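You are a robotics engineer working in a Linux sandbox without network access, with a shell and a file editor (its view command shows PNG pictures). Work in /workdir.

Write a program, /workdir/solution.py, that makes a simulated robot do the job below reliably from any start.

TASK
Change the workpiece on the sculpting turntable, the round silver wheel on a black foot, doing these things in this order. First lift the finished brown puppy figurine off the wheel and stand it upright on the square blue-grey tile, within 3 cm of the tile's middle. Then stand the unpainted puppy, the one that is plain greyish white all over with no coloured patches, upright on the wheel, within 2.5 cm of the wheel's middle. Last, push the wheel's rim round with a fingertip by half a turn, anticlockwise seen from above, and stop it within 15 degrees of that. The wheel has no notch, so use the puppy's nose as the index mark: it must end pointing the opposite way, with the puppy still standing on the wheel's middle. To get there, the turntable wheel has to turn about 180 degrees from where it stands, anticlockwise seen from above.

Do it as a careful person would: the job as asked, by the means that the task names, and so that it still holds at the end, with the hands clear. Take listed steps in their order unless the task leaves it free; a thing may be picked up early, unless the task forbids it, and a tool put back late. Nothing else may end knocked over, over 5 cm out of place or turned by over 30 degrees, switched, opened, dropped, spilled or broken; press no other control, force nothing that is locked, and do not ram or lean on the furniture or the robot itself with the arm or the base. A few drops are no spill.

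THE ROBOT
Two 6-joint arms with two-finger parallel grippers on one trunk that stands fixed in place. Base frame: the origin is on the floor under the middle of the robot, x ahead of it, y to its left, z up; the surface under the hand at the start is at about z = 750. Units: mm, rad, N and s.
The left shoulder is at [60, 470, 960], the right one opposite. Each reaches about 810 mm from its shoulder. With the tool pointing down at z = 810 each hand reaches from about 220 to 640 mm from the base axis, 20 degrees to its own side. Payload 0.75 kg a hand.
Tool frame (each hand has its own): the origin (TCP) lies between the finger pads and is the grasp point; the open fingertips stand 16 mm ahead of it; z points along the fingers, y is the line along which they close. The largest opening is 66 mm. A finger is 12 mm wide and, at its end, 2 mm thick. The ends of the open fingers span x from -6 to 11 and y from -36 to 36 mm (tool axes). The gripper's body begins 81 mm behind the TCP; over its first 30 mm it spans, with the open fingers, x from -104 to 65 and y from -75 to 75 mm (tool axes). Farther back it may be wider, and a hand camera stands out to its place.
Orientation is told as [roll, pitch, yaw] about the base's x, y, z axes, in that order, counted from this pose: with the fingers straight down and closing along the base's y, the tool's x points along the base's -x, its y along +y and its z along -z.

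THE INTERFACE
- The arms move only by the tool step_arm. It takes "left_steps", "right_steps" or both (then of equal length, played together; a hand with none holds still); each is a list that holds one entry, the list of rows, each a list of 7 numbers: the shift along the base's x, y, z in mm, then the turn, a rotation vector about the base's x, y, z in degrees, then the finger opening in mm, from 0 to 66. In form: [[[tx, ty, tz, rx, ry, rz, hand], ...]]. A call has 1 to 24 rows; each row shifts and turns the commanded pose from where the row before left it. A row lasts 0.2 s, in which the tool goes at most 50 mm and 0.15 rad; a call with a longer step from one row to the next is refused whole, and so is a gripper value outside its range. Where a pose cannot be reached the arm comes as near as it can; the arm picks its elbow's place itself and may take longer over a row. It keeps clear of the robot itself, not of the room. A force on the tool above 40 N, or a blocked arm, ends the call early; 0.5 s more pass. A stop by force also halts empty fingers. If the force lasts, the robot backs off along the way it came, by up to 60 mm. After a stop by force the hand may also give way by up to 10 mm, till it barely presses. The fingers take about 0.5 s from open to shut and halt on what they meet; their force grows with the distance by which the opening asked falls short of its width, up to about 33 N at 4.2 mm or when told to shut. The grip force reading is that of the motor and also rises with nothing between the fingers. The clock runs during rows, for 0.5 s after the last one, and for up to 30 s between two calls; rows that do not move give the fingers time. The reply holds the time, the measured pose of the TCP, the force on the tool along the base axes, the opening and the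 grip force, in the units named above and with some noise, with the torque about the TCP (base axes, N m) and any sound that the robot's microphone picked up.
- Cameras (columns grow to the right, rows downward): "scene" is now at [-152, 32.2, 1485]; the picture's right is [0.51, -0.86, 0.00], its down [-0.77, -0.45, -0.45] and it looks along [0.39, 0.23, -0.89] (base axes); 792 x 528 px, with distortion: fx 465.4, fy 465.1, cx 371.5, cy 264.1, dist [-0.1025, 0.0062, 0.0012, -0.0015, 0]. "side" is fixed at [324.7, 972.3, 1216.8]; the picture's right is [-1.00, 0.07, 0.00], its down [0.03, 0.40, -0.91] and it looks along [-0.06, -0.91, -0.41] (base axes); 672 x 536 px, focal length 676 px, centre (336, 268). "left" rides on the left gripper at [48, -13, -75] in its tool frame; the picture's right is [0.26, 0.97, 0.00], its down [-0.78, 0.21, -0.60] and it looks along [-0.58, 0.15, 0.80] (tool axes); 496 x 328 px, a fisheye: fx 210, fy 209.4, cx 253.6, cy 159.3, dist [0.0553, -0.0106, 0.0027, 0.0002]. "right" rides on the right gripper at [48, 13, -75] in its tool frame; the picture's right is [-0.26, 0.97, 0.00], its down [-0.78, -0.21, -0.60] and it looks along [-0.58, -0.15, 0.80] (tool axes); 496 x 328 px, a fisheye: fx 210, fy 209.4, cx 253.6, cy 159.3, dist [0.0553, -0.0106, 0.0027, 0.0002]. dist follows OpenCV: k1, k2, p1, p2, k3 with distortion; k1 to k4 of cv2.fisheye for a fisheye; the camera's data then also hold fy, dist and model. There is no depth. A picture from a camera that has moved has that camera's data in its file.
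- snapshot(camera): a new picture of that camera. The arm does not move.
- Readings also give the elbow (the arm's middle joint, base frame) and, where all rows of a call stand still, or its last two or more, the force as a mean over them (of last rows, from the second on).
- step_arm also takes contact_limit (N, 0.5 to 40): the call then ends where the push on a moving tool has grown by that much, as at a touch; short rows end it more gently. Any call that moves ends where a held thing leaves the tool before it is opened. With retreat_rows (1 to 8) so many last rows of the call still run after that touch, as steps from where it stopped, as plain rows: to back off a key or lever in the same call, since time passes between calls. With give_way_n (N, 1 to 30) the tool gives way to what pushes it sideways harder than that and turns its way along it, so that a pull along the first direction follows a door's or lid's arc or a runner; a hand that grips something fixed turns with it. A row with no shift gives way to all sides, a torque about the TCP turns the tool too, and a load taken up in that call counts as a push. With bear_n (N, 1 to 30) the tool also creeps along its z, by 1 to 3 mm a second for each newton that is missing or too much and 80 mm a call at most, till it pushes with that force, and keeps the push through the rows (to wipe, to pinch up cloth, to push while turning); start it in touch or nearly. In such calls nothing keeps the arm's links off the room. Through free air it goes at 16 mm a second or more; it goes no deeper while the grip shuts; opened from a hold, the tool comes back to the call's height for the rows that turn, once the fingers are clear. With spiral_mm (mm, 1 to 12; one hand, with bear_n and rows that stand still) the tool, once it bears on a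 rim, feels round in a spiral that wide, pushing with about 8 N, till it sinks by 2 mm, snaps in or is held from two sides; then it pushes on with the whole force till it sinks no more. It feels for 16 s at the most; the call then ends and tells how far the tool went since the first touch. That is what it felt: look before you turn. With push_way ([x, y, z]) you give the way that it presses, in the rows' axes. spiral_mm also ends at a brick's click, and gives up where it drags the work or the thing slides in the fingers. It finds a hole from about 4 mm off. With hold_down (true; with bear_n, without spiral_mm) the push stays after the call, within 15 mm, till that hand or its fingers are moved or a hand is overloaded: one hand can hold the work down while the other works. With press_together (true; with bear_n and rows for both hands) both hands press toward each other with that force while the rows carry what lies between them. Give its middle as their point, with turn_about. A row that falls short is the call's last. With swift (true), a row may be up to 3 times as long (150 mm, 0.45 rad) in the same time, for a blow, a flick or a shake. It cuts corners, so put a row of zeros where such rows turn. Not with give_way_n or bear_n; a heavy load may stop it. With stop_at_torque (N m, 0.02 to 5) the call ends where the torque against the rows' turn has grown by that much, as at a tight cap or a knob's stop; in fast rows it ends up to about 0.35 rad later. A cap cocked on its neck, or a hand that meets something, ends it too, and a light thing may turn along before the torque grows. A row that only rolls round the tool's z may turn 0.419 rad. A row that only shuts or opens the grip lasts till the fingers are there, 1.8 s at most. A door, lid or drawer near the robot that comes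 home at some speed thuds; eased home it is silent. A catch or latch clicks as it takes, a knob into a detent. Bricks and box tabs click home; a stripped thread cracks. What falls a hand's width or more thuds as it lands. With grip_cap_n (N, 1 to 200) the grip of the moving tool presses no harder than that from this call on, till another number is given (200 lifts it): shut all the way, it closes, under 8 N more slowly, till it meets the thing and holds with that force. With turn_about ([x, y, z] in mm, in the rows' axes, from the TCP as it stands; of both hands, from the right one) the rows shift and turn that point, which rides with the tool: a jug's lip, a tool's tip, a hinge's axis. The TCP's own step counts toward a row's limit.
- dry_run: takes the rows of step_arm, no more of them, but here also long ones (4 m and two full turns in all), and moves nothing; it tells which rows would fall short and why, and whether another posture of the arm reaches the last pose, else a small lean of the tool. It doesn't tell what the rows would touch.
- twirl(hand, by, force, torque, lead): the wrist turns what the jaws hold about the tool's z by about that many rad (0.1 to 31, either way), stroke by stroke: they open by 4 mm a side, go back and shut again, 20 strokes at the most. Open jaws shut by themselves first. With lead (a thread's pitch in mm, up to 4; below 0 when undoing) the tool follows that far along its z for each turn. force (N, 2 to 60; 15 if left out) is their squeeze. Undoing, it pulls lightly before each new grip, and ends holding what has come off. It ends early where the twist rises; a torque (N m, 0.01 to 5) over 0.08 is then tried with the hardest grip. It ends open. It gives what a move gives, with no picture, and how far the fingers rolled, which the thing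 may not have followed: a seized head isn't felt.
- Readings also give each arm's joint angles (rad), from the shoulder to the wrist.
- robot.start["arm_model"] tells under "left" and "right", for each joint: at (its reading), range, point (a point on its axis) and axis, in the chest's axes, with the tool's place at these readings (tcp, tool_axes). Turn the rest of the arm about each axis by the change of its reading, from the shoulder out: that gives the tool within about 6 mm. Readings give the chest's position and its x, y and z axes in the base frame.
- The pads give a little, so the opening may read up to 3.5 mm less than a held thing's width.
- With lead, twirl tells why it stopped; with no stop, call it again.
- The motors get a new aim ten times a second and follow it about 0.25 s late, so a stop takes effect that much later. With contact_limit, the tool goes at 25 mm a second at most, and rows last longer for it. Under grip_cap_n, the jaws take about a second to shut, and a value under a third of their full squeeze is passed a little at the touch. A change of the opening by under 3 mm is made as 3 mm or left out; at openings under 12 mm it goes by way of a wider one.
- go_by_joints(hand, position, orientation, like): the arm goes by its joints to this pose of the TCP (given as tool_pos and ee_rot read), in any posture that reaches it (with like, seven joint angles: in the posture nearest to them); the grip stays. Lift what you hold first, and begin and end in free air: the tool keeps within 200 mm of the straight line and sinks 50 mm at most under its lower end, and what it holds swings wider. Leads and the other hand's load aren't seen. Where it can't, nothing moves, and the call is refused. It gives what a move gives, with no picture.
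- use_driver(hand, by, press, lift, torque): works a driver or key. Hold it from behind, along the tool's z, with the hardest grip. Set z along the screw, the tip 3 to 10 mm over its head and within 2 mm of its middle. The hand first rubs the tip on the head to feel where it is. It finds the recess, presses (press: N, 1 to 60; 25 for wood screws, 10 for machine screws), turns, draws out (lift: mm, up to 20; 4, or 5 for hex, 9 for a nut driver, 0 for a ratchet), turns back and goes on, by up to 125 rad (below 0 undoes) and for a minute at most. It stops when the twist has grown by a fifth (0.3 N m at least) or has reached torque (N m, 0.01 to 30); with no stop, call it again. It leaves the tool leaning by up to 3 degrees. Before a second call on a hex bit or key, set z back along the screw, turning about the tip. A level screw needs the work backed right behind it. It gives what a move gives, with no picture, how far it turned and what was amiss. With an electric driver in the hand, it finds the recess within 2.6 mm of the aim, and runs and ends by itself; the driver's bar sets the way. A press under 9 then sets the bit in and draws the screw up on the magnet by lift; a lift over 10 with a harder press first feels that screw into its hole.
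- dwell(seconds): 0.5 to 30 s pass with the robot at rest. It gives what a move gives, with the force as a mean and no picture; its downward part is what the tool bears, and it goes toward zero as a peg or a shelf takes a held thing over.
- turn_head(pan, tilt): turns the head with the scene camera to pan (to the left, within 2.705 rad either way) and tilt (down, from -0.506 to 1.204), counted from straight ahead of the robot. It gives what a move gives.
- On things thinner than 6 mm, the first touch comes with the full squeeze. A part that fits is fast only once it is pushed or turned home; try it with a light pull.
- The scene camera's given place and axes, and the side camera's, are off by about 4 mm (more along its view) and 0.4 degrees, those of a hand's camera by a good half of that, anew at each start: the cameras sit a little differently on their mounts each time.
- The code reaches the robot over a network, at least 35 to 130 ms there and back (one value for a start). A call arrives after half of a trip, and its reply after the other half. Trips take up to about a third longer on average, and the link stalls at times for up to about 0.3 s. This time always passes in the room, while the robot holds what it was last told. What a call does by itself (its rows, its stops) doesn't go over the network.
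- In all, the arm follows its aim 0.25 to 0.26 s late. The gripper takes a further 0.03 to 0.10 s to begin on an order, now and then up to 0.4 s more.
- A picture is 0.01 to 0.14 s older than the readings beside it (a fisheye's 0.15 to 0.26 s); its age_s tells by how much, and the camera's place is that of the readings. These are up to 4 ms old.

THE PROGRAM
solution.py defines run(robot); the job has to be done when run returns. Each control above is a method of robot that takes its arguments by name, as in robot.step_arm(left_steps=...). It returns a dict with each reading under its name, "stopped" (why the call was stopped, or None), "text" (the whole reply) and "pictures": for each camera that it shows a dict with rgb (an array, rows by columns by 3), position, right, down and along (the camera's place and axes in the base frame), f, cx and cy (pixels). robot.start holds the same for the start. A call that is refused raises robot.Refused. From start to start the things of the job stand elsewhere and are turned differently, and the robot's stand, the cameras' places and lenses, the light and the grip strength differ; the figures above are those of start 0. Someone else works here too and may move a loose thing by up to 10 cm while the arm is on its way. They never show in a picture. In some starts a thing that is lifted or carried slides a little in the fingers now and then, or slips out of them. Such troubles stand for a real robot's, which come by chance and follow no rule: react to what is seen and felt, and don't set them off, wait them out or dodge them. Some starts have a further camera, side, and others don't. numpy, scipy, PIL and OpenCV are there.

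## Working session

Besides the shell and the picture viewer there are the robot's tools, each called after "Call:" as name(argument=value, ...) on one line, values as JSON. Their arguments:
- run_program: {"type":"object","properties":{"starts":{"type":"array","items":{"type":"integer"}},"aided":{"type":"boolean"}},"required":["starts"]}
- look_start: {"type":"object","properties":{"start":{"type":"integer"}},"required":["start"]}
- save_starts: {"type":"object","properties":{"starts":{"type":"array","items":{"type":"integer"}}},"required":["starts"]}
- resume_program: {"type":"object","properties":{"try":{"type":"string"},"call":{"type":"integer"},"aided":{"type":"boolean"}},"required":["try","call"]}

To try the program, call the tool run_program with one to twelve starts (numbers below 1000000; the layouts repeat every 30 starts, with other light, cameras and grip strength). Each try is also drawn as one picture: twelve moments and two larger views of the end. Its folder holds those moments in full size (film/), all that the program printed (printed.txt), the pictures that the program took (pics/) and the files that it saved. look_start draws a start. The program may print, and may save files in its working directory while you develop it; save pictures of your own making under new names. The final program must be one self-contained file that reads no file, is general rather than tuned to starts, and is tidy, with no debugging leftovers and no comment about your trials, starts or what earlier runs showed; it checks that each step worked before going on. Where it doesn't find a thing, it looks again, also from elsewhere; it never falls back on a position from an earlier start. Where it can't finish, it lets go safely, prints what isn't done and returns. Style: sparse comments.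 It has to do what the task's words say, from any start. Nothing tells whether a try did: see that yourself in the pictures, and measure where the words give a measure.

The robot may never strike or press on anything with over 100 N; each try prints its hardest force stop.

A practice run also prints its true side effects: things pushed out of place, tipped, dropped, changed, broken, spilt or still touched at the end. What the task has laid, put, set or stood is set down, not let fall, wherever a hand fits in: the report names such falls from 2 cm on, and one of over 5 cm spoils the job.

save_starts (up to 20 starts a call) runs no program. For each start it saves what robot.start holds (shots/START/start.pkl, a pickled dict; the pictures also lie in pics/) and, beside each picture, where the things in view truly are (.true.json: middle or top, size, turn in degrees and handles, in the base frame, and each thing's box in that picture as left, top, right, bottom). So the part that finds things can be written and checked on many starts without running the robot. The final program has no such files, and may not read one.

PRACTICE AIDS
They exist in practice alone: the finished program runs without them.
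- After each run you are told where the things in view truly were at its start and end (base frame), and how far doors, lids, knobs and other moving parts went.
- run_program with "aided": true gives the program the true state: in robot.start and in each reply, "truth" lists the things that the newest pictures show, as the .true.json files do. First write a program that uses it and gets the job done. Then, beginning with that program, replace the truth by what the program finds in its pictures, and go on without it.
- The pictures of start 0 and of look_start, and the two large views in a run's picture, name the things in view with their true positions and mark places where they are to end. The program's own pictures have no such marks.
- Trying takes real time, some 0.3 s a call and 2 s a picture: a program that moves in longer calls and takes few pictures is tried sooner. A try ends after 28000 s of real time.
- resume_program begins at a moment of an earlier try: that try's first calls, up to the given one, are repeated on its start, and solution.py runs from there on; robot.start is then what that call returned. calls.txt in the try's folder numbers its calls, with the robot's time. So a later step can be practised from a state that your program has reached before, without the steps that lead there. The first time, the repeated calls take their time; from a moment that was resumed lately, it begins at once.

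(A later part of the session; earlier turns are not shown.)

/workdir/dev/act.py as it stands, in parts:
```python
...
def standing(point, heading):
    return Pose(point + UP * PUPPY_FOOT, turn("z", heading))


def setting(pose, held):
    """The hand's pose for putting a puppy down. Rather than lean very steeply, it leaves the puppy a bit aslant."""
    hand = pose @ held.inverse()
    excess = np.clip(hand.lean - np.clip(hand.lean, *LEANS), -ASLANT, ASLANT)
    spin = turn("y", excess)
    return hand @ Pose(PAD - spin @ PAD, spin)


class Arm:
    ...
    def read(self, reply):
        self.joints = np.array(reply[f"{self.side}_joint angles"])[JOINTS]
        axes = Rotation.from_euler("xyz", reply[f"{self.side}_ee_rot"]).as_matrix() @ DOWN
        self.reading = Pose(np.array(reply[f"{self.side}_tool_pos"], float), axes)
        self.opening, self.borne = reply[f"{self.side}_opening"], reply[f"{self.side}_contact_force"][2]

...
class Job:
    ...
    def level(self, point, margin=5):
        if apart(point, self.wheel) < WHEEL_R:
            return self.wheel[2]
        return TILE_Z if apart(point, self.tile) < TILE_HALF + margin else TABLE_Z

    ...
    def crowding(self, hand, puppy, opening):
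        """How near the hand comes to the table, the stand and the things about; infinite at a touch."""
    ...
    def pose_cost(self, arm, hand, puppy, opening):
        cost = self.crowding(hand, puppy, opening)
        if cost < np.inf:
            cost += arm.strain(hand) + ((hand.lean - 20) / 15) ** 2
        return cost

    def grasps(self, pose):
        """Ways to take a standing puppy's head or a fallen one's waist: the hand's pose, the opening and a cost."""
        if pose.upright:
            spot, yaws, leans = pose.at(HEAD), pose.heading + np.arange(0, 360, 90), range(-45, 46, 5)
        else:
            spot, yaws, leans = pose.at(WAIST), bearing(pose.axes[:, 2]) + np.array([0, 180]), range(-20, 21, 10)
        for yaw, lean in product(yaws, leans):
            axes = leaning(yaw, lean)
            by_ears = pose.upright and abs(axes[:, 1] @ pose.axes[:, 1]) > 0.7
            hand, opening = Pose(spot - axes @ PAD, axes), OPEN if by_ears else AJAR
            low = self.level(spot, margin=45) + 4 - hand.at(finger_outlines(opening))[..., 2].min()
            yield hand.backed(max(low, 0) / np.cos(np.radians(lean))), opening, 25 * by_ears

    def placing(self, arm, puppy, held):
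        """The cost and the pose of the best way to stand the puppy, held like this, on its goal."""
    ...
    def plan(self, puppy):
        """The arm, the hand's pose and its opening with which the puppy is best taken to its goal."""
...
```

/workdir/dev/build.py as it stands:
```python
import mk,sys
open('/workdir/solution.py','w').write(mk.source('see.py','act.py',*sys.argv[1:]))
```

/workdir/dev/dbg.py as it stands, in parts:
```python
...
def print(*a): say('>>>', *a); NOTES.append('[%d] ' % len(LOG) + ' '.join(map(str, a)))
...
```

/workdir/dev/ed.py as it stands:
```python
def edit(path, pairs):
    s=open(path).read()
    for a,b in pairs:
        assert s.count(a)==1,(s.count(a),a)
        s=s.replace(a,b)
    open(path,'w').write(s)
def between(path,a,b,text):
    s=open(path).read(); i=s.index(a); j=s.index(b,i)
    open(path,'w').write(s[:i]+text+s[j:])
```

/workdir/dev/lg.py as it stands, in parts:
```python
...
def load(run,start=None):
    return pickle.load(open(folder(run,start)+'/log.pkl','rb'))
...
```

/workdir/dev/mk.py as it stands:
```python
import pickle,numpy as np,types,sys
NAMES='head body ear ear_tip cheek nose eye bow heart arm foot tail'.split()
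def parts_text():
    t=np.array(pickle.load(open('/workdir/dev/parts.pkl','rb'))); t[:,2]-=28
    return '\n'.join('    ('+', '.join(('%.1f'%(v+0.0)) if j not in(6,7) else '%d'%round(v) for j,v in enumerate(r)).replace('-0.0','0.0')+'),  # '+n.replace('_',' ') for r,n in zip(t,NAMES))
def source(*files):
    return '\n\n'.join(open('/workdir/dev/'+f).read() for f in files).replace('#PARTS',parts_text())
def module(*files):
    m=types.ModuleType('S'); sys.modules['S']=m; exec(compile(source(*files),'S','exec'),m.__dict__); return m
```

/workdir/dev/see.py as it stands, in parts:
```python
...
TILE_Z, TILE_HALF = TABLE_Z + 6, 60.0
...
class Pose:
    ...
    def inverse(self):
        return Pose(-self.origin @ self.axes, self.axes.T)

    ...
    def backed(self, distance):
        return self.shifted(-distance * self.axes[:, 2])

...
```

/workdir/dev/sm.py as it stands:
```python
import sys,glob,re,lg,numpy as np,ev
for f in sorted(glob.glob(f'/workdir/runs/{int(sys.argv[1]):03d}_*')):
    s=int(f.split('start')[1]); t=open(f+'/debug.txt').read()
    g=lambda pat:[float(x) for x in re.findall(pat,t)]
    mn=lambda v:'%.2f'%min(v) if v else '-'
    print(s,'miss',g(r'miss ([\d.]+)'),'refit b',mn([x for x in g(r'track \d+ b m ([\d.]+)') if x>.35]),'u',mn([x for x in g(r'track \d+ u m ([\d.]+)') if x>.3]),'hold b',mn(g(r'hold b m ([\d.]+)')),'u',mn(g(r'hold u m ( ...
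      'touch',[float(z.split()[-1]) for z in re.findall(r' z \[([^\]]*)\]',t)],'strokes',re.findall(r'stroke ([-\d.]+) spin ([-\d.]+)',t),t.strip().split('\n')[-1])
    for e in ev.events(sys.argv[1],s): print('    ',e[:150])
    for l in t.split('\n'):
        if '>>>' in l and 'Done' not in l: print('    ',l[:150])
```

```bash
cd /workdir/dev; cat > e1.py <<'EOF'
from ed import *
edit('act.py',[
('''            yield hand.backed(max(low, 0) / np.cos(np.radians(lean))), opening, 25 * by_ears
''','''            # Fingers that come nearly straight down tip the head as they shut, and its foot then drags the wheel.
            steep = max(20 - abs(lean), 0) * (self.level(spot) > TILE_Z)
            yield hand.backed(max(low, 0) / np.cos(np.radians(lean))), opening, 25 * by_ears + 0.5 * steep
''')])
EOF
python e1.py; cat > t45.py <<'EOF'
import mk,lg,pickle,glob,numpy as np,types
A=mk.module('see.py','act_v6.py'); B=mk.module('see.py','act.py')
seen={}
for f in sorted(glob.glob('/workdir/shots/*/start.pkl')):
    s=int(f.split('/')[3])
    if s%30 in seen: continue
    st=pickle.load(open(f,'rb')); T={}
    import json
    for j in glob.glob(f[:-9]+'pics/*.true.json'):
        d=json.load(open(j)); d=d if isinstance(d,list) else d.get('things',d.get('truth',[]))
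        T.update({t['name']:t for t in d if 'centre' in t})
    if not all(k in T for k in('turntable wheel','grey work tile','brown puppy figurine','unpainted puppy figurine')): continue
    seen[s%30]=1; out=[]
    for S in (A,B):
        j=S.Job(types.SimpleNamespace(start=st)); j.wheel=np.r_[T['turntable wheel']['centre'][:2],791.]; j.tile=np.r_[T['grey work tile']['centre'][:2],756.]
        for p in (S.BROWN,S.WHITE):
            t=T[p+' figurine']; j.puppies[p]=S.standing(np.array(t['centre'])-[0,0,26],t['yaw']-90)
        arm,hand,op=j.plan(S.BROWN); pose=j.puppies[S.BROWN]
        c,q=j.placing(arm,S.BROWN,hand.inverse()@pose); h2=S.setting(q,hand.inverse()@pose)
        out.append('%s lean %2d op %d pick %.1f place %.1f (crowd %.1f)'%(arm.side[0],round(hand.lean),op,j.pose_cost(arm,hand,S.BROWN,op),c,j.crowding(h2,S.BROWN,66)))
    print(s%30,j.tile[:2],out[0],'->',out[1] if out[0]!=out[1] else 'same')
EOF
python t45.py
```

```text
0 [293. 374.] l lean  0 op 54 pick 2.1 place 3.0 (crowd 0.0) -> l lean 20 op 54 pick 1.0 place 5.3 (crowd 0.0)
1 [381. 121.] l lean 30 op 54 pick 2.3 place 4.3 (crowd 0.0) -> same
10 [324. 372.] l lean  0 op 54 pick 2.1 place 2.4 (crowd 0.0) -> l lean 20 op 54 pick 1.0 place 4.9 (crowd 0.0)
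11 [301. 342.] l lean  0 op 54 pick 2.1 place 2.6 (crowd 0.0) -> l lean 20 op 54 pick 1.0 place 5.1 (crowd 0.0)
12 [307. 301.] l lean 10 op 54 pick 0.9 place 3.8 (crowd 0.0) -> l lean 20 op 54 pick 0.7 place 4.7 (crowd 0.0)
13 [256.  58.] r lean 15 op 54 pick 1.0 place 1.3 (crowd 0.0) -> r lean 20 op 54 pick 1.3 place 2.1 (crowd 0.6)
14 [268. 280.] l lean  0 op 54 pick 2.1 place 2.4 (crowd 0.0) -> l lean 20 op 54 pick 1.0 place 4.9 (crowd 0.0)
15 [427. 200.] l lean 10 op 54 pick 1.0 place 0.5 (crowd 0.0) -> l lean 20 op 54 pick 1.0 place 2.2 (crowd 0.0)
16 [436. 223.] l lean 10 op 54 pick 1.0 place 0.6 (crowd 0.0) -> l lean 20 op 54 pick 1.0 place 2.2 (crowd 0.0)
17 [426. 169.] l lean 10 op 54 pick 0.9 place 0.5 (crowd 0.0) -> l lean 20 op 54 pick 0.7 place 1.8 (crowd 0.0)
18 [490. 244.] l lean 10 op 54 pick 1.1 place 0.4 (crowd 0.0) -> l lean 20 op 54 pick 1.0 place 1.6 (crowd 0.0)
19 [357. 108.] l lean 20 op 54 pick 0.9 place 2.0 (crowd 0.0) -> same
2 [272. 140.] l lean 20 op 54 pick 0.9 place 3.2 (crowd 0.0) -> same
3 [408. 230.] l lean 10 op 54 pick 1.1 place 1.0 (crowd 0.0) -> l lean 20 op 54 pick 1.0 place 2.7 (crowd 0.0)
4 [343. 162.] l lean 10 op 54 pick 0.9 place 1.1 (crowd 0.0) -> l lean 20 op 54 pick 0.7 place 2.8 (crowd 0.0)
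5 [305. 129.] l lean 20 op 54 pick 0.9 place 2.7 (crowd 0.0) -> same
6 [272. 238.] l lean 10 op 54 pick 0.9 place 3.5 (crowd 0.0) -> l lean 20 op 54 pick 0.7 place 4.4 (crowd 0.0)
7 [300. 272.] l lean  5 op 54 pick 1.4 place 2.7 (crowd 0.0) -> l lean 20 op 54 pick 1.0 place 4.5 (crowd 0.0)
8 [309. 126.] l lean 20 op 54 pick 0.9 place 2.6 (crowd 0.0) -> same
9 [360. 157.] l lean 30 op 54 pick 2.3 place 4.8 (crowd 0.0) -> same
```

```bash
cd /workdir/dev; awk 'length>120' act.py; python build.py dbg.py; python -m py_compile ../solution.py && echo built
```

```text
built
```

Call:
run_program(starts=[72,42,7079,44,45,78,60,100], aided=true)

```text
start 72: the program ran to its end; ended at 288 s after 182 calls; force stops 0; side effects: none; picture: runs/029_start72/film.png
truly, at the start (base frame, mm): brown puppy figurine middle [368.0, 0.0, 817.0], turned 90.0 degrees; grey work tile middle [307.0, 301.0, 753.0], turned -109.0 degrees; unpainted puppy figurine middle [359.0, -256.0, 776.0], turned -124.0 degrees; sculpting turntable top [370.0, 0.0, 791.0], turned 90.0 degrees; turntable wheel middle [370.0, 0.0, 786.0], turned to 0.0 degrees (shut 0.0, open 360.0); sculpting turntable middle [370.0, 0.0, 765.0], turned 90.0 degrees; clay berry pot middle [563.0, -78.0, 775.0], turned 170.0 degrees; clay pebble pot middle [569.0, -134.0, 775.0], turned 130.0 degrees; steel tool cup middle [470.0, 355.0, 795.0], turned 90.0 degrees; checked drying tray middle [560.0, -90.0, 754.0], turned 90.0 degrees; clay flower pot middle [575.0, -190.0, 775.0], turned 90.0 degrees; black saucepan middle [705.0, 129.0, 817.0], turned -36.0 degrees; white tile middle [638.0, 172.0, 755.0], turned 93.0 degrees; crumpled tissue middle [582.0, 326.0, 760.0]
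truly, at the end (base frame, mm): brown puppy figurine middle [308.0, 302.0, 782.0], turned 61.0 degrees; grey work tile middle [307.0, 301.0, 753.0], turned -109.0 degrees; unpainted puppy figurine middle [371.0, -1.0, 817.0], turned 48.0 degrees; sculpting turntable top [370.0, 0.0, 791.0], turned -92.0 degrees; turntable wheel middle [370.0, 0.0, 786.0], turned to 177.5 degrees (shut 0.0, open 360.0); steel tool cup middle [470.0, 355.0, 795.0], turned 90.0 degrees; patterned mug middle [470.0, 613.0, 797.0], turned 150.0 degrees; peach clay ball middle [562.0, 460.0, 765.0]; small wire coil middle [564.0, 458.0, 755.0], turned 90.0 degrees; yellow clay punch middle [573.0, 528.0, 763.0], turned 90.0 degrees; red clay punch middle [578.0, 516.0, 763.0], turned 90.0 degrees; small clear box middle [575.0, 522.0, 759.0], turned 125.0 degrees; crumpled tissue middle [582.0, 326.0, 760.0]; white clay disc middle [598.0, 383.0, 754.0]; short pink modelling tool middle [644.0, 462.0, 754.0], turned 96.0 degrees; long-nose pliers handle middle [624.0, 543.0, 755.0], turned to -0.0 degrees (shut 0.0, open 14.0)
truly, parts that move: turntable wheel turns from 0 (shut) to 360 (open) degrees: 0 at the start, -2.2 to 177.5 on the way, 177.5 at the end; long-nose pliers handle turns from 0 (shut) to 14 (open) degrees: -0 at the start, -0 to -0 on the way, -0 at the end
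[182] Done.

start 42: the program ran to its end; ended at 298 s after 192 calls; force stops 0; side effects: none; picture: runs/029_start42/film.png
truly, at the start (base frame, mm): brown puppy figurine middle [368.0, 0.0, 817.0], turned 90.0 degrees; grey work tile middle [307.0, 301.0, 753.0], turned -109.0 degrees; unpainted puppy figurine middle [359.0, -256.0, 776.0], turned -124.0 degrees; sculpting turntable top [370.0, 0.0, 791.0], turned 90.0 degrees; turntable wheel middle [370.0, 0.0, 786.0], turned to 0.0 degrees (shut 0.0, open 360.0); sculpting turntable middle [370.0, 0.0, 765.0], turned 90.0 degrees; steel tool cup middle [470.0, 355.0, 795.0], turned 90.0 degrees; clay berry pot middle [563.0, -78.0, 775.0], turned 170.0 degrees; black saucepan middle [705.0, 129.0, 817.0], turned -36.0 degrees; white tile middle [638.0, 172.0, 755.0], turned 93.0 degrees; crumpled tissue middle [582.0, 326.0, 760.0]; checked drying tray middle [560.0, -90.0, 754.0], turned 90.0 degrees; clay pebble pot middle [569.0, -134.0, 775.0], turned 130.0 degrees; clay flower pot middle [575.0, -190.0, 775.0], turned 90.0 degrees; white clay disc middle [598.0, 383.0, 754.0]
truly, at the end (base frame, mm): brown puppy figurine middle [305.0, 309.0, 782.0], turned 62.0 degrees; grey work tile middle [307.0, 301.0, 753.0], turned -109.0 degrees; unpainted puppy figurine middle [374.0, 2.0, 817.0], turned 48.0 degrees; sculpting turntable top [370.0, 0.0, 791.0], turned -96.0 degrees; turntable wheel middle [370.0, 0.0, 786.0], turned to 173.8 degrees (shut 0.0, open 360.0); steel tool cup middle [470.0, 355.0, 795.0], turned 90.0 degrees; patterned mug middle [470.0, 613.0, 797.0], turned 150.0 degrees; peach clay ball middle [562.0, 460.0, 765.0]; small wire coil middle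 [564.0, 458.0, 755.0], turned 90.0 degrees; yellow clay punch middle [573.0, 528.0, 763.0], turned 90.0 degrees; red clay punch middle [578.0, 516.0, 763.0], turned 90.0 degrees; small clear box middle [575.0, 522.0, 759.0], turned 125.0 degrees; crumpled tissue middle [582.0, 326.0, 760.0]; white clay disc middle [598.0, 383.0, 754.0]; short pink modelling tool middle [644.0, 462.0, 754.0], turned 96.0 degrees; long-nose pliers handle middle [624.0, 543.0, 755.0], turned to -0.0 degrees (shut 0.0, open 14.0)
truly, parts that move: turntable wheel turns from 0 (shut) to 360 (open) degrees: 0 at the start, -7.8 to 173.8 on the way, 173.8 at the end; long-nose pliers handle turns from 0 (shut) to 14 (open) degrees: -0 at the start, -0 to -0 on the way, -0 at the end
[192] Done.

start 7079: the program ran to its end; ended at 321 s after 201 calls; force stops 0; side effects: none; picture: runs/029_start7079/film.png
truly, at the start (base frame, mm): brown puppy figurine middle [368.0, 0.0, 817.0], turned 90.0 degrees; grey work tile middle [287.0, 280.0, 753.0], turned -118.0 degrees; unpainted puppy figurine middle [396.0, -236.0, 776.0], turned -89.0 degrees; sculpting turntable top [370.0, 0.0, 791.0], turned 90.0 degrees; turntable wheel middle [370.0, 0.0, 786.0], turned to 0.0 degrees (shut 0.0, open 360.0); sculpting turntable middle [370.0, 0.0, 765.0], turned 90.0 degrees; steel tool cup middle [470.0, 355.0, 795.0], turned 90.0 degrees; black saucepan middle [705.0, 129.0, 817.0], turned -36.0 degrees; crumpled tissue middle [582.0, 326.0, 760.0]; clay berry pot middle [563.0, -78.0, 775.0], turned 170.0 degrees; white tile middle [638.0, 172.0, 755.0], turned 93.0 degrees; checked drying tray middle [560.0, -90.0, 754.0], turned 90.0 degrees; clay pebble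 pot middle [569.0, -134.0, 775.0], turned 130.0 degrees; clay flower pot middle [575.0, -190.0, 775.0], turned 90.0 degrees; white clay disc middle [598.0, 383.0, 754.0]
truly, at the end (base frame, mm): brown puppy figurine middle [286.0, 283.0, 782.0], turned 61.0 degrees; grey work tile middle [287.0, 280.0, 753.0], turned -118.0 degrees; unpainted puppy figurine middle [371.0, 1.0, 817.0], turned 61.0 degrees; sculpting turntable top [370.0, 0.0, 791.0], turned -89.0 degrees; turntable wheel middle [370.0, 0.0, 786.0], turned to 181.0 degrees (shut 0.0, open 360.0); steel tool cup middle [470.0, 355.0, 795.0], turned 90.0 degrees; patterned mug middle [470.0, 614.0, 797.0], turned 150.0 degrees; peach clay ball middle [562.0, 461.0, 765.0]; small wire coil middle [564.0, 458.0, 755.0], turned 90.0 degrees; yellow clay punch middle [572.0, 528.0, 763.0], turned 90.0 degrees; red clay punch middle [577.0, 516.0, 763.0], turned 90.0 degrees; small clear box middle [575.0, 522.0, 759.0], turned 125.0 degrees; crumpled tissue middle [582.0, 326.0, 760.0]; white clay disc middle [598.0, 383.0, 754.0]; short pink modelling tool middle [644.0, 462.0, 754.0], turned 96.0 degrees; long-nose pliers handle middle [624.0, 544.0, 755.0], turned to -0.0 degrees (shut 0.0, open 14.0)
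truly, parts that move: turntable wheel turns from 0 (shut) to 360 (open) degrees: 0 at the start, -0.3 to 181 on the way, 181 at the end; long-nose pliers handle turns from 0 (shut) to 14 (open) degrees: -0 at the start, -0 to -0 on the way, -0 at the end
[28] Looking again: the brown puppy is not where it was
[201] Done.

start 44: the program ran to its end; ended at 312 s after 196 calls; force stops 0; side effects: none; picture: runs/029_start44/film.png
truly, at the start (base frame, mm): brown puppy figurine middle [368.0, 50.0, 817.0], turned 90.0 degrees; grey work tile middle [268.0, 280.0, 753.0], turned -74.0 degrees; unpainted puppy figurine middle [393.0, -214.0, 776.0], turned -65.0 degrees; sculpting turntable top [370.0, 50.0, 791.0], turned 90.0 degrees; turntable wheel middle [370.0, 50.0, 786.0], turned to 0.0 degrees (shut 0.0, open 360.0); steel tool cup middle [470.0, 405.0, 795.0], turned 90.0 degrees; crumpled tissue middle [582.0, 376.0, 760.0]; sculpting turntable middle [370.0, 50.0, 765.0], turned 90.0 degrees; black saucepan middle [705.0, 179.0, 817.0], turned -36.0 degrees; white tile middle [638.0, 222.0, 755.0], turned 93.0 degrees; white clay disc middle [598.0, 433.0, 754.0]; clay pebble pot middle [569.0, -84.0, 775.0], turned 130.0 degrees; peach clay ball middle [562.0, 510.0, 765.0]; clay flower pot middle [575.0, -140.0, 775.0], turned 90.0 degrees; clay berry pot middle [563.0, -28.0, 775.0], turned 170.0 degrees; small wire coil middle [564.0, 508.0, 755.0], turned 90.0 degrees
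truly, at the end (base frame, mm): brown puppy figurine middle [264.0, 284.0, 782.0], turned 46.0 degrees; grey work tile middle [268.0, 280.0, 753.0], turned -74.0 degrees; unpainted puppy figurine middle [371.0, 52.0, 817.0], turned 48.0 degrees; sculpting turntable top [370.0, 50.0, 791.0], turned -89.0 degrees; turntable wheel middle [370.0, 50.0, 786.0], turned to 181.5 degrees (shut 0.0, open 360.0); steel tool cup middle [470.0, 405.0, 795.0], turned 90.0 degrees; peach clay ball middle [562.0, 510.0, 765.0]; crumpled tissue middle [582.0, 376.0, 760.0]; small wire coil middle [564.0, 508.0, 755.0], turned 90.0 degrees; patterned mug middle [470.0, 663.0, 797.0], turned 150.0 degrees; white clay disc middle [598.0, 433.0, 754.0]; short pink modelling tool middle [644.0, 512.0, 754.0], turned 96.0 degrees; long-nose pliers handle middle [624.0, 593.0, 755.0], turned to -0.0 degrees (shut 0.0, open 14.0); yellow paint dish middle [645.0, -310.0, 756.0], turned 90.0 degrees; long-nose pliers middle [608.0, 630.0, 755.0], turned 2.0 degrees; white tile middle [638.0, 222.0, 755.0], turned 93.0 degrees
truly, parts that move: turntable wheel turns from 0 (shut) to 360 (open) degrees: 0 at the start, -0.9 to 181.5 on the way, 181.5 at the end; long-nose pliers handle turns from 0 (shut) to 14 (open) degrees: -0 at the start, -0 to -0 on the way, -0 at the end
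[196] Done.

start 45: the program ran to its end; ended at 412 s after 237 calls; force stops 0; side effects: none; picture: runs/029_start45/film.png
truly, at the start (base frame, mm): brown puppy figurine middle [368.0, 50.0, 817.0], turned 90.0 degrees; grey work tile middle [427.0, 200.0, 753.0], turned 95.0 degrees; unpainted puppy figurine middle [368.0, -227.0, 776.0], turned -166.0 degrees; sculpting turntable top [370.0, 50.0, 791.0], turned 90.0 degrees; turntable wheel middle [370.0, 50.0, 786.0], turned to 0.0 degrees (shut 0.0, open 360.0); sculpting turntable middle [370.0, 50.0, 765.0], turned 90.0 degrees; clay pebble pot middle [569.0, -84.0, 775.0], turned 130.0 degrees; clay berry pot middle [563.0, -28.0, 775.0], turned 170.0 degrees; clay flower pot middle [575.0, -140.0, 775.0], turned 90.0 degrees; checked drying tray middle [560.0, -40.0, 754.0], turned 90.0 degrees
truly, at the end (base frame, mm): brown puppy figurine middle [424.0, 196.0, 782.0], turned -179.0 degrees; grey work tile middle [427.0, 200.0, 753.0], turned 95.0 degrees; unpainted puppy figurine middle [370.0, 50.0, 817.0], turned -167.0 degrees; sculpting turntable top [370.0, 50.0, 791.0], turned -90.0 degrees; turntable wheel middle [370.0, 50.0, 786.0], turned to 180.1 degrees (shut 0.0, open 360.0); steel tool cup middle [470.0, 405.0, 795.0], turned 90.0 degrees; peach clay ball middle [562.0, 510.0, 765.0]; patterned mug middle [470.0, 663.0, 797.0], turned 150.0 degrees; small wire coil middle [564.0, 508.0, 755.0], turned 90.0 degrees; crumpled tissue middle [582.0, 376.0, 760.0]; white clay disc middle [598.0, 433.0, 754.0]; short pink modelling tool middle [644.0, 512.0, 754.0], turned 96.0 degrees; long-nose pliers handle middle [624.0, 593.0, 755.0], turned to -0.0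 degrees (shut 0.0, open 14.0); yellow paint dish middle [645.0, -310.0, 756.0], turned 90.0 degrees; white tile middle [638.0, 222.0, 755.0], turned 93.0 degrees; clay flower pot middle [575.0, -140.0, 775.0], turned 90.0 degrees
truly, parts that move: turntable wheel turns from 0 (shut) to 360 (open) degrees: 0 at the start, -0.5 to 180.1 on the way, 180.1 at the end; long-nose pliers handle turns from 0 (shut) to 14 (open) degrees: -0 at the start, -0 to -0 on the way, -0 at the end
[88] Looking again: the unpainted puppy is not where it was
[237] Done.

start 78: the program ran to its end; ended at 322 s after 197 calls; force stops 0; side effects: none; picture: runs/029_start78/film.png
truly, at the start (base frame, mm): brown puppy figurine middle [418.0, 50.0, 817.0], turned 90.0 degrees; grey work tile middle [490.0, 244.0, 753.0], turned 58.0 degrees; unpainted puppy figurine middle [313.0, -114.0, 776.0], turned 44.0 degrees; sculpting turntable top [420.0, 50.0, 791.0], turned 90.0 degrees; turntable wheel middle [420.0, 50.0, 786.0], turned to 0.0 degrees (shut 0.0, open 360.0); sculpting turntable middle [420.0, 50.0, 765.0], turned 90.0 degrees; clay berry pot middle [613.0, -28.0, 775.0], turned 170.0 degrees; clay pebble pot middle [619.0, -84.0, 775.0], turned 130.0 degrees; checked drying tray middle [610.0, -40.0, 754.0], turned 90.0 degrees; steel tool cup middle [520.0, 405.0, 795.0], turned 90.0 degrees; clay flower pot middle [625.0, -140.0, 775.0], turned 90.0 degrees
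truly, at the end (base frame, mm): brown puppy figurine middle [488.0, 244.0, 782.0], turned -165.0 degrees; grey work tile middle [490.0, 244.0, 753.0], turned 58.0 degrees; unpainted puppy figurine middle [418.0, 49.0, 817.0], turned 89.0 degrees; sculpting turntable top [420.0, 50.0, 791.0], turned -90.0 degrees; turntable wheel middle [420.0, 50.0, 786.0], turned to 180.1 degrees (shut 0.0, open 360.0); steel tool cup middle [520.0, 405.0, 795.0], turned 90.0 degrees; patterned mug middle [520.0, 664.0, 797.0], turned 150.0 degrees; peach clay ball middle [612.0, 511.0, 765.0]; small wire coil middle [614.0, 508.0, 755.0], turned 90.0 degrees; crumpled tissue middle [632.0, 376.0, 760.0]; white clay disc middle [648.0, 433.0, 754.0]; short pink modelling tool middle [694.0, 512.0, 754.0], turned 96.0 degrees; long-nose pliers handle middle [674.0, 594.0, 755.0], turned to -0.0 degrees (shut 0.0, open 14.0); sculpting turntable middle [420.0, 50.0, 765.0], turned 90.0 degrees
truly, parts that move: turntable wheel turns from 0 (shut) to 360 (open) degrees: 0 at the start, -0.2 to 180.1 on the way, 180.1 at the end; long-nose pliers handle turns from 0 (shut) to 14 (open) degrees: -0 at the start, -0 to -0 on the way, -0 at the end
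[197] Done.

start 60: the program ran to its end; ended at 299 s after 186 calls; force stops 0; side effects: none; picture: runs/029_start60/film.png
truly, at the start (base frame, mm): brown puppy figurine middle [368.0, 50.0, 817.0], turned 90.0 degrees; grey work tile middle [293.0, 374.0, 753.0], turned 52.0 degrees; unpainted puppy figurine middle [276.0, -108.0, 776.0], turned -67.0 degrees; sculpting turntable top [370.0, 50.0, 791.0], turned 90.0 degrees; turntable wheel middle [370.0, 50.0, 786.0], turned to 0.0 degrees (shut 0.0, open 360.0); steel tool cup middle [470.0, 405.0, 795.0], turned 90.0 degrees; crumpled tissue middle [582.0, 376.0, 760.0]; sculpting turntable middle [370.0, 50.0, 765.0], turned 90.0 degrees; black saucepan middle [705.0, 179.0, 817.0], turned -36.0 degrees; white tile middle [638.0, 222.0, 755.0], turned 93.0 degrees; white clay disc middle [598.0, 433.0, 754.0]; peach clay ball middle [562.0, 510.0, 765.0]; small wire coil middle [564.0, 508.0, 755.0], turned 90.0 degrees; orange plastic scraper middle [691.0, 368.0, 759.0], turned -167.0 degrees; clay berry pot middle [563.0, -28.0, 775.0], turned 170.0 degrees; clay pebble pot middle [569.0, -84.0, 775.0], turned 130.0 degrees
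truly, at the end (base frame, mm): brown puppy figurine middle [293.0, 377.0, 782.0], turned 76.0 degrees; grey work tile middle [293.0, 374.0, 753.0], turned 52.0 degrees; unpainted puppy figurine middle [371.0, 49.0, 817.0], turned 62.0 degrees; sculpting turntable top [370.0, 50.0, 791.0], turned -89.0 degrees; turntable wheel middle [370.0, 50.0, 786.0], turned to 181.0 degrees (shut 0.0, open 360.0); steel tool cup middle [470.0, 405.0, 795.0], turned 90.0 degrees; peach clay ball middle [562.0, 510.0, 765.0]; small wire coil middle [564.0, 508.0, 755.0], turned 90.0 degrees; crumpled tissue middle [582.0, 376.0, 760.0]; patterned mug middle [470.0, 663.0, 797.0], turned 150.0 degrees; white clay disc middle [598.0, 433.0, 754.0]; short pink modelling tool middle [644.0, 512.0, 754.0], turned 96.0 degrees; yellow paint dish middle [645.0, -310.0, 756.0], turned 90.0 degrees; long-nose pliers handle middle [624.0, 593.0, 755.0], turned to -0.0 degrees (shut 0.0, open 14.0); clay flower pot middle [575.0, -140.0, 775.0], turned 90.0 degrees; white tile middle [638.0, 222.0, 755.0], turned 93.0 degrees
truly, parts that move: turntable wheel turns from 0 (shut) to 360 (open) degrees: 0 at the start, -1.4 to 181 on the way, 181 at the end; long-nose pliers handle turns from 0 (shut) to 14 (open) degrees: -0 at the start, -0 to -0 on the way, -0 at the end
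[186] Done.

start 100: the program ran to its end; ended at 347 s after 215 calls; force stops 0; side effects: none; picture: runs/029_start100/film.png
truly, at the start (base frame, mm): brown puppy figurine middle [368.0, 50.0, 817.0], turned 90.0 degrees; grey work tile middle [324.0, 372.0, 753.0], turned 174.0 degrees; unpainted puppy figurine middle [301.0, -136.0, 776.0], turned -82.0 degrees; sculpting turntable top [370.0, 50.0, 791.0], turned 90.0 degrees; turntable wheel middle [370.0, 50.0, 786.0], turned to 0.0 degrees (shut 0.0, open 360.0); steel tool cup middle [470.0, 405.0, 795.0], turned 90.0 degrees; sculpting turntable middle [370.0, 50.0, 765.0], turned 90.0 degrees; crumpled tissue middle [582.0, 376.0, 760.0]; black saucepan middle [705.0, 179.0, 817.0], turned -36.0 degrees; white tile middle [638.0, 222.0, 755.0], turned 93.0 degrees; clay pebble pot middle [569.0, -84.0, 775.0], turned 130.0 degrees; clay berry pot middle [563.0, -28.0, 775.0], turned 170.0 degrees; clay flower pot middle [575.0, -140.0, 775.0], turned 90.0 degrees; checked drying tray middle [560.0, -40.0, 754.0], turned 90.0 degrees; white clay disc middle [598.0, 433.0, 754.0]; peach clay ball middle [562.0, 510.0, 765.0]
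truly, at the end (base frame, mm): brown puppy figurine middle [321.0, 369.0, 782.0], turned -119.0 degrees; grey work tile middle [324.0, 372.0, 753.0], turned 174.0 degrees; unpainted puppy figurine middle [370.0, 52.0, 817.0], turned 60.0 degrees; sculpting turntable top [370.0, 49.0, 791.0], turned -94.0 degrees; turntable wheel middle [370.0, 49.0, 786.0], turned to 176.5 degrees (shut 0.0, open 360.0); steel tool cup middle [470.0, 405.0, 795.0], turned 90.0 degrees; peach clay ball middle [562.0, 510.0, 765.0]; crumpled tissue middle [582.0, 376.0, 760.0]; small wire coil middle [564.0, 508.0, 755.0], turned 90.0 degrees; patterned mug middle [470.0, 663.0, 797.0], turned 150.0 degrees; white clay disc middle [598.0, 433.0, 754.0]; short pink modelling tool middle [644.0, 512.0, 754.0], turned 96.0 degrees; yellow paint dish middle [645.0, -310.0, 756.0], turned 90.0 degrees; long-nose pliers handle middle [624.0, 593.0, 755.0], turned to -0.0 degrees (shut 0.0, open 14.0); white tile middle [638.0, 222.0, 755.0], turned 93.0 degrees; sculpting turntable middle [370.0, 49.0, 765.0], turned 90.0 degrees
truly, parts that move: turntable wheel turns from 0 (shut) to 360 (open) degrees: 0 at the start, -0.6 to 176.5 on the way, 176.5 at the end; long-nose pliers handle turns from 0 (shut) to 14 (open) degrees: -0 at the start, -0 to -0 on the way, -0 at the end
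[29] Looking again: the brown puppy is not where it was
[215] Done.
```

```bash
cd /workdir/dev; for d in ../runs/029_*; do echo -n "$(basename $d): "; grep -E "picked|touch|set " $d/debug.txt | head -6 | sed -E 's/^\[[0-9]+\] ([a-z]+).*spin ([-0-9.]+).*/\1:\2/' | tr '\n' ' '; echo; done; python sm.py 29 | sed -E 's/strokes.*//' | cut -c1-150
cp act.py act_v7.py; python build.py; cp ../solution.py final_v7.py; python -m py_compile ../solution.py; diff final_v6.py final_v7.py
```

```text
029_start100: picked:0.0 touch:0.0 set:0.0 picked:0.0 touch:0.0 set:0.4 
029_start42: picked:0.2 touch:0.3 set:0.3 picked:0.3 touch:-1.3 set:-7.5 
029_start44: picked:0.1 touch:-0.3 set:-0.3 picked:-0.3 touch:-0.6 set:-0.5 
029_start45: picked:0.0 touch:0.0 set:0.0 picked:0.0 touch:0.0 set:0.7 
029_start60: picked:-0.1 touch:-0.1 set:-0.1 picked:-0.1 touch:-1.0 set:-0.9 
029_start7079: picked:0.1 touch:0.3 set:0.3 picked:0.3 touch:0.5 set:0.7 
029_start72: picked:0.2 touch:0.3 set:0.3 picked:0.3 touch:-0.7 set:-2.0 
029_start78: picked:-0.1 touch:-0.1 set:-0.1 picked:-0.1 touch:0.5 set:0.3 
100 miss [1.1, 0.9] refit b 0.85 u 0.61 hold b 0.84 u 0.49 touch [-1.2, -0.9, 1.8, 1.5, 1.7] 
     [10-11] brown puppy figurine [368.  50. 817.] 90.0 -> [337.  53. 817.] 89.0 tilt 0 hand 109 t=30.4
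     [29] >>> Looking again: the brown puppy is not where it was
42 miss [2.9, 1.1] refit b 0.88 u 0.61 hold b 0.91 u 0.67 touch [-1.3, -0.6, 2.3, 2.0, 2.4] 
44 miss [3.2, 1.1] refit b 0.87 u 0.65 hold b 0.71 u 0.49 touch [-2.0, -0.4, 1.9, 1.9, 2.7] 
45 miss [1.0, 0.8] refit b 0.86 u 0.35 hold b 0.74 u 0.36 touch [0.7, 3.2, 0.6, 2.3, 2.1, 2.7] 
     [86-87] unpainted puppy figurine [ 368. -227.  776.] -166.0 -> [ 304. -176.  777.] -173.0 tilt 32 hand 111 t=148.4
     [88-89] unpainted puppy figurine [ 291. -167.  768.] -149.0 -> [ 277. -182.  765.] -139.0 tilt 85 hand 159 t=150.2
     [88] >>> Looking again: the unpainted puppy is not where it was
60 miss [1.1, 1.1] refit b 0.85 u 0.67 hold b 0.89 u 0.57 touch [-1.2, 0.7, 0.4, 0.7, 0.7] 
7079 miss [0.7, 1.1] refit b 0.86 u 0.68 hold b 0.87 u 0.59 touch [0.6, 0.5, 2.4, 2.5, 2.9] 
     [6-7] brown puppy figurine [368.   0. 817.] 90.0 -> [410.  -9. 817.] 97.0 tilt 0 hand 102 t=23.3
     [28] >>> Looking again: the brown puppy is not where it was
72 miss [1.1, 0.8] refit b 0.87 u 0.59 hold b 0.88 u 0.68 touch [-0.4, -0.4, 3.2, 2.9, 3.1] 
78 miss [1.1, 0.8] refit b 0.88 u 0.54 hold b 0.81 u 0.69 touch [0.7, -0.3, 2.3, 2.4, 2.4] 
1013c1013,1015
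<             yield hand.backed(max(low, 0) / np.cos(np.radians(lean))), opening, 25 * by_ears
---
>             # Fingers that come nearly straight down tip the head as they shut, and its foot then drags the wheel.
>             steep = max(20 - abs(lean), 0) * (self.level(spot) > TILE_Z)
>             yield hand.backed(max(low, 0) / np.cos(np.radians(lean))), opening, 25 * by_ears + 0.5 * steep
```

```bash
cd /workdir/dev; cat > t46.py <<'EOF'
import sys,lg,re,numpy as np,glob,pickle
np.set_printoptions(precision=1,suppress=True,linewidth=220)
D=[]
for f in sorted(glob.glob('/workdir/runs/02[13569]_*')):
    t=open(f+'/debug.txt').read()
    ms=[m for m in re.finditer(r'\[(\d+)\] set true \[[^\]]*, 817.0\]',t)]
    if not ms: continue
    st,L=pickle.load(open(f+'/log.pkl','rb'))
    for m in ms:
        n=int(m[1]); side=[k for k in L[n-1][2] if k.endswith('steps')][0][:-6]
        sp=[];s=None
        for l in L[:n]:
            s=([t['now'] for t in l[3].get('truth',[]) if 'now' in t and 'wheel' in t['name']] or [s])[0]; sp.append(s)
        d=np.diff(sp[-9:]); D.append(d)
        if np.abs(d).max()>1.5:
            P=np.array([l[3][side+'_tool_pos'] for l in L[n-9:n]]); dp=np.diff(P,axis=0)
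            print(f[14:],'dspin',d,'dxy',np.hypot(dp[:-1,0],dp[:-1,1]),'dz',dp[:-1,2])
print('steps: sink sink sink | ease soft open5 open lift'); print(len(D),np.sqrt((np.array(D)**2).mean(0)).round(2).tolist())
EOF
python t46.py
```

```text
021_start129 dspin [-1.7  0.   0.3 -0.1  0.   0.   0.   0. ] dxy [0.7 0.  0.6 0.2 0.3 0.3 0.2] dz [-0.5  0.  -0.1  0.1  0.1  0.2  0. ]
021_start61 dspin [ 0.1  2.9 -0.4  0.2  0.   0.   0.   0. ] dxy [0.1 0.9 0.2 1.5 1.  0.1 1. ] dz [ 0.   0.2 -0.1  0.  -0.1  0.   0.8]
021_start78 dspin [-0.5 -0.4  3.8  0.1  0.   0.   0.   0. ] dxy [0.1 0.3 1.  0.2 0.1 0.2 0.2] dz [-0.5 -0.1 -0.2 -0.1  0.   0.1  0. ]
023_start72 dspin [ 0.   0.  -2.3 -3.5 -1.8  0.   0.   0. ] dxy [1.  0.6 0.9 0.4 1.3 0.4 0.6] dz [-0.2 -2.   0.  -0.1  0.3  0.2  0.2]
026_start20 dspin [ 0.   0.4  0.3 -4.3  0.   0.   0.   0. ] dxy [0.1 0.  0.2 1.1 0.2 0.1 0.1] dz [-1.  -0.2  0.   0.1  0.1  0.1  0.1]
029_start42 dspin [ 0.   0.1 -1.7 -6.2  0.   0.   0.   0. ] dxy [0.3 1.1 0.1 1.7 0.3 0.4 0.6] dz [-0.3 -0.6 -0.1  0.7  0.3  0.2  0.4]
steps: sink sink sink | ease soft open5 open lift
42 [0.34, 0.6, 0.81, 1.34, 0.32, 0.03, 0.02, 0.0]
```

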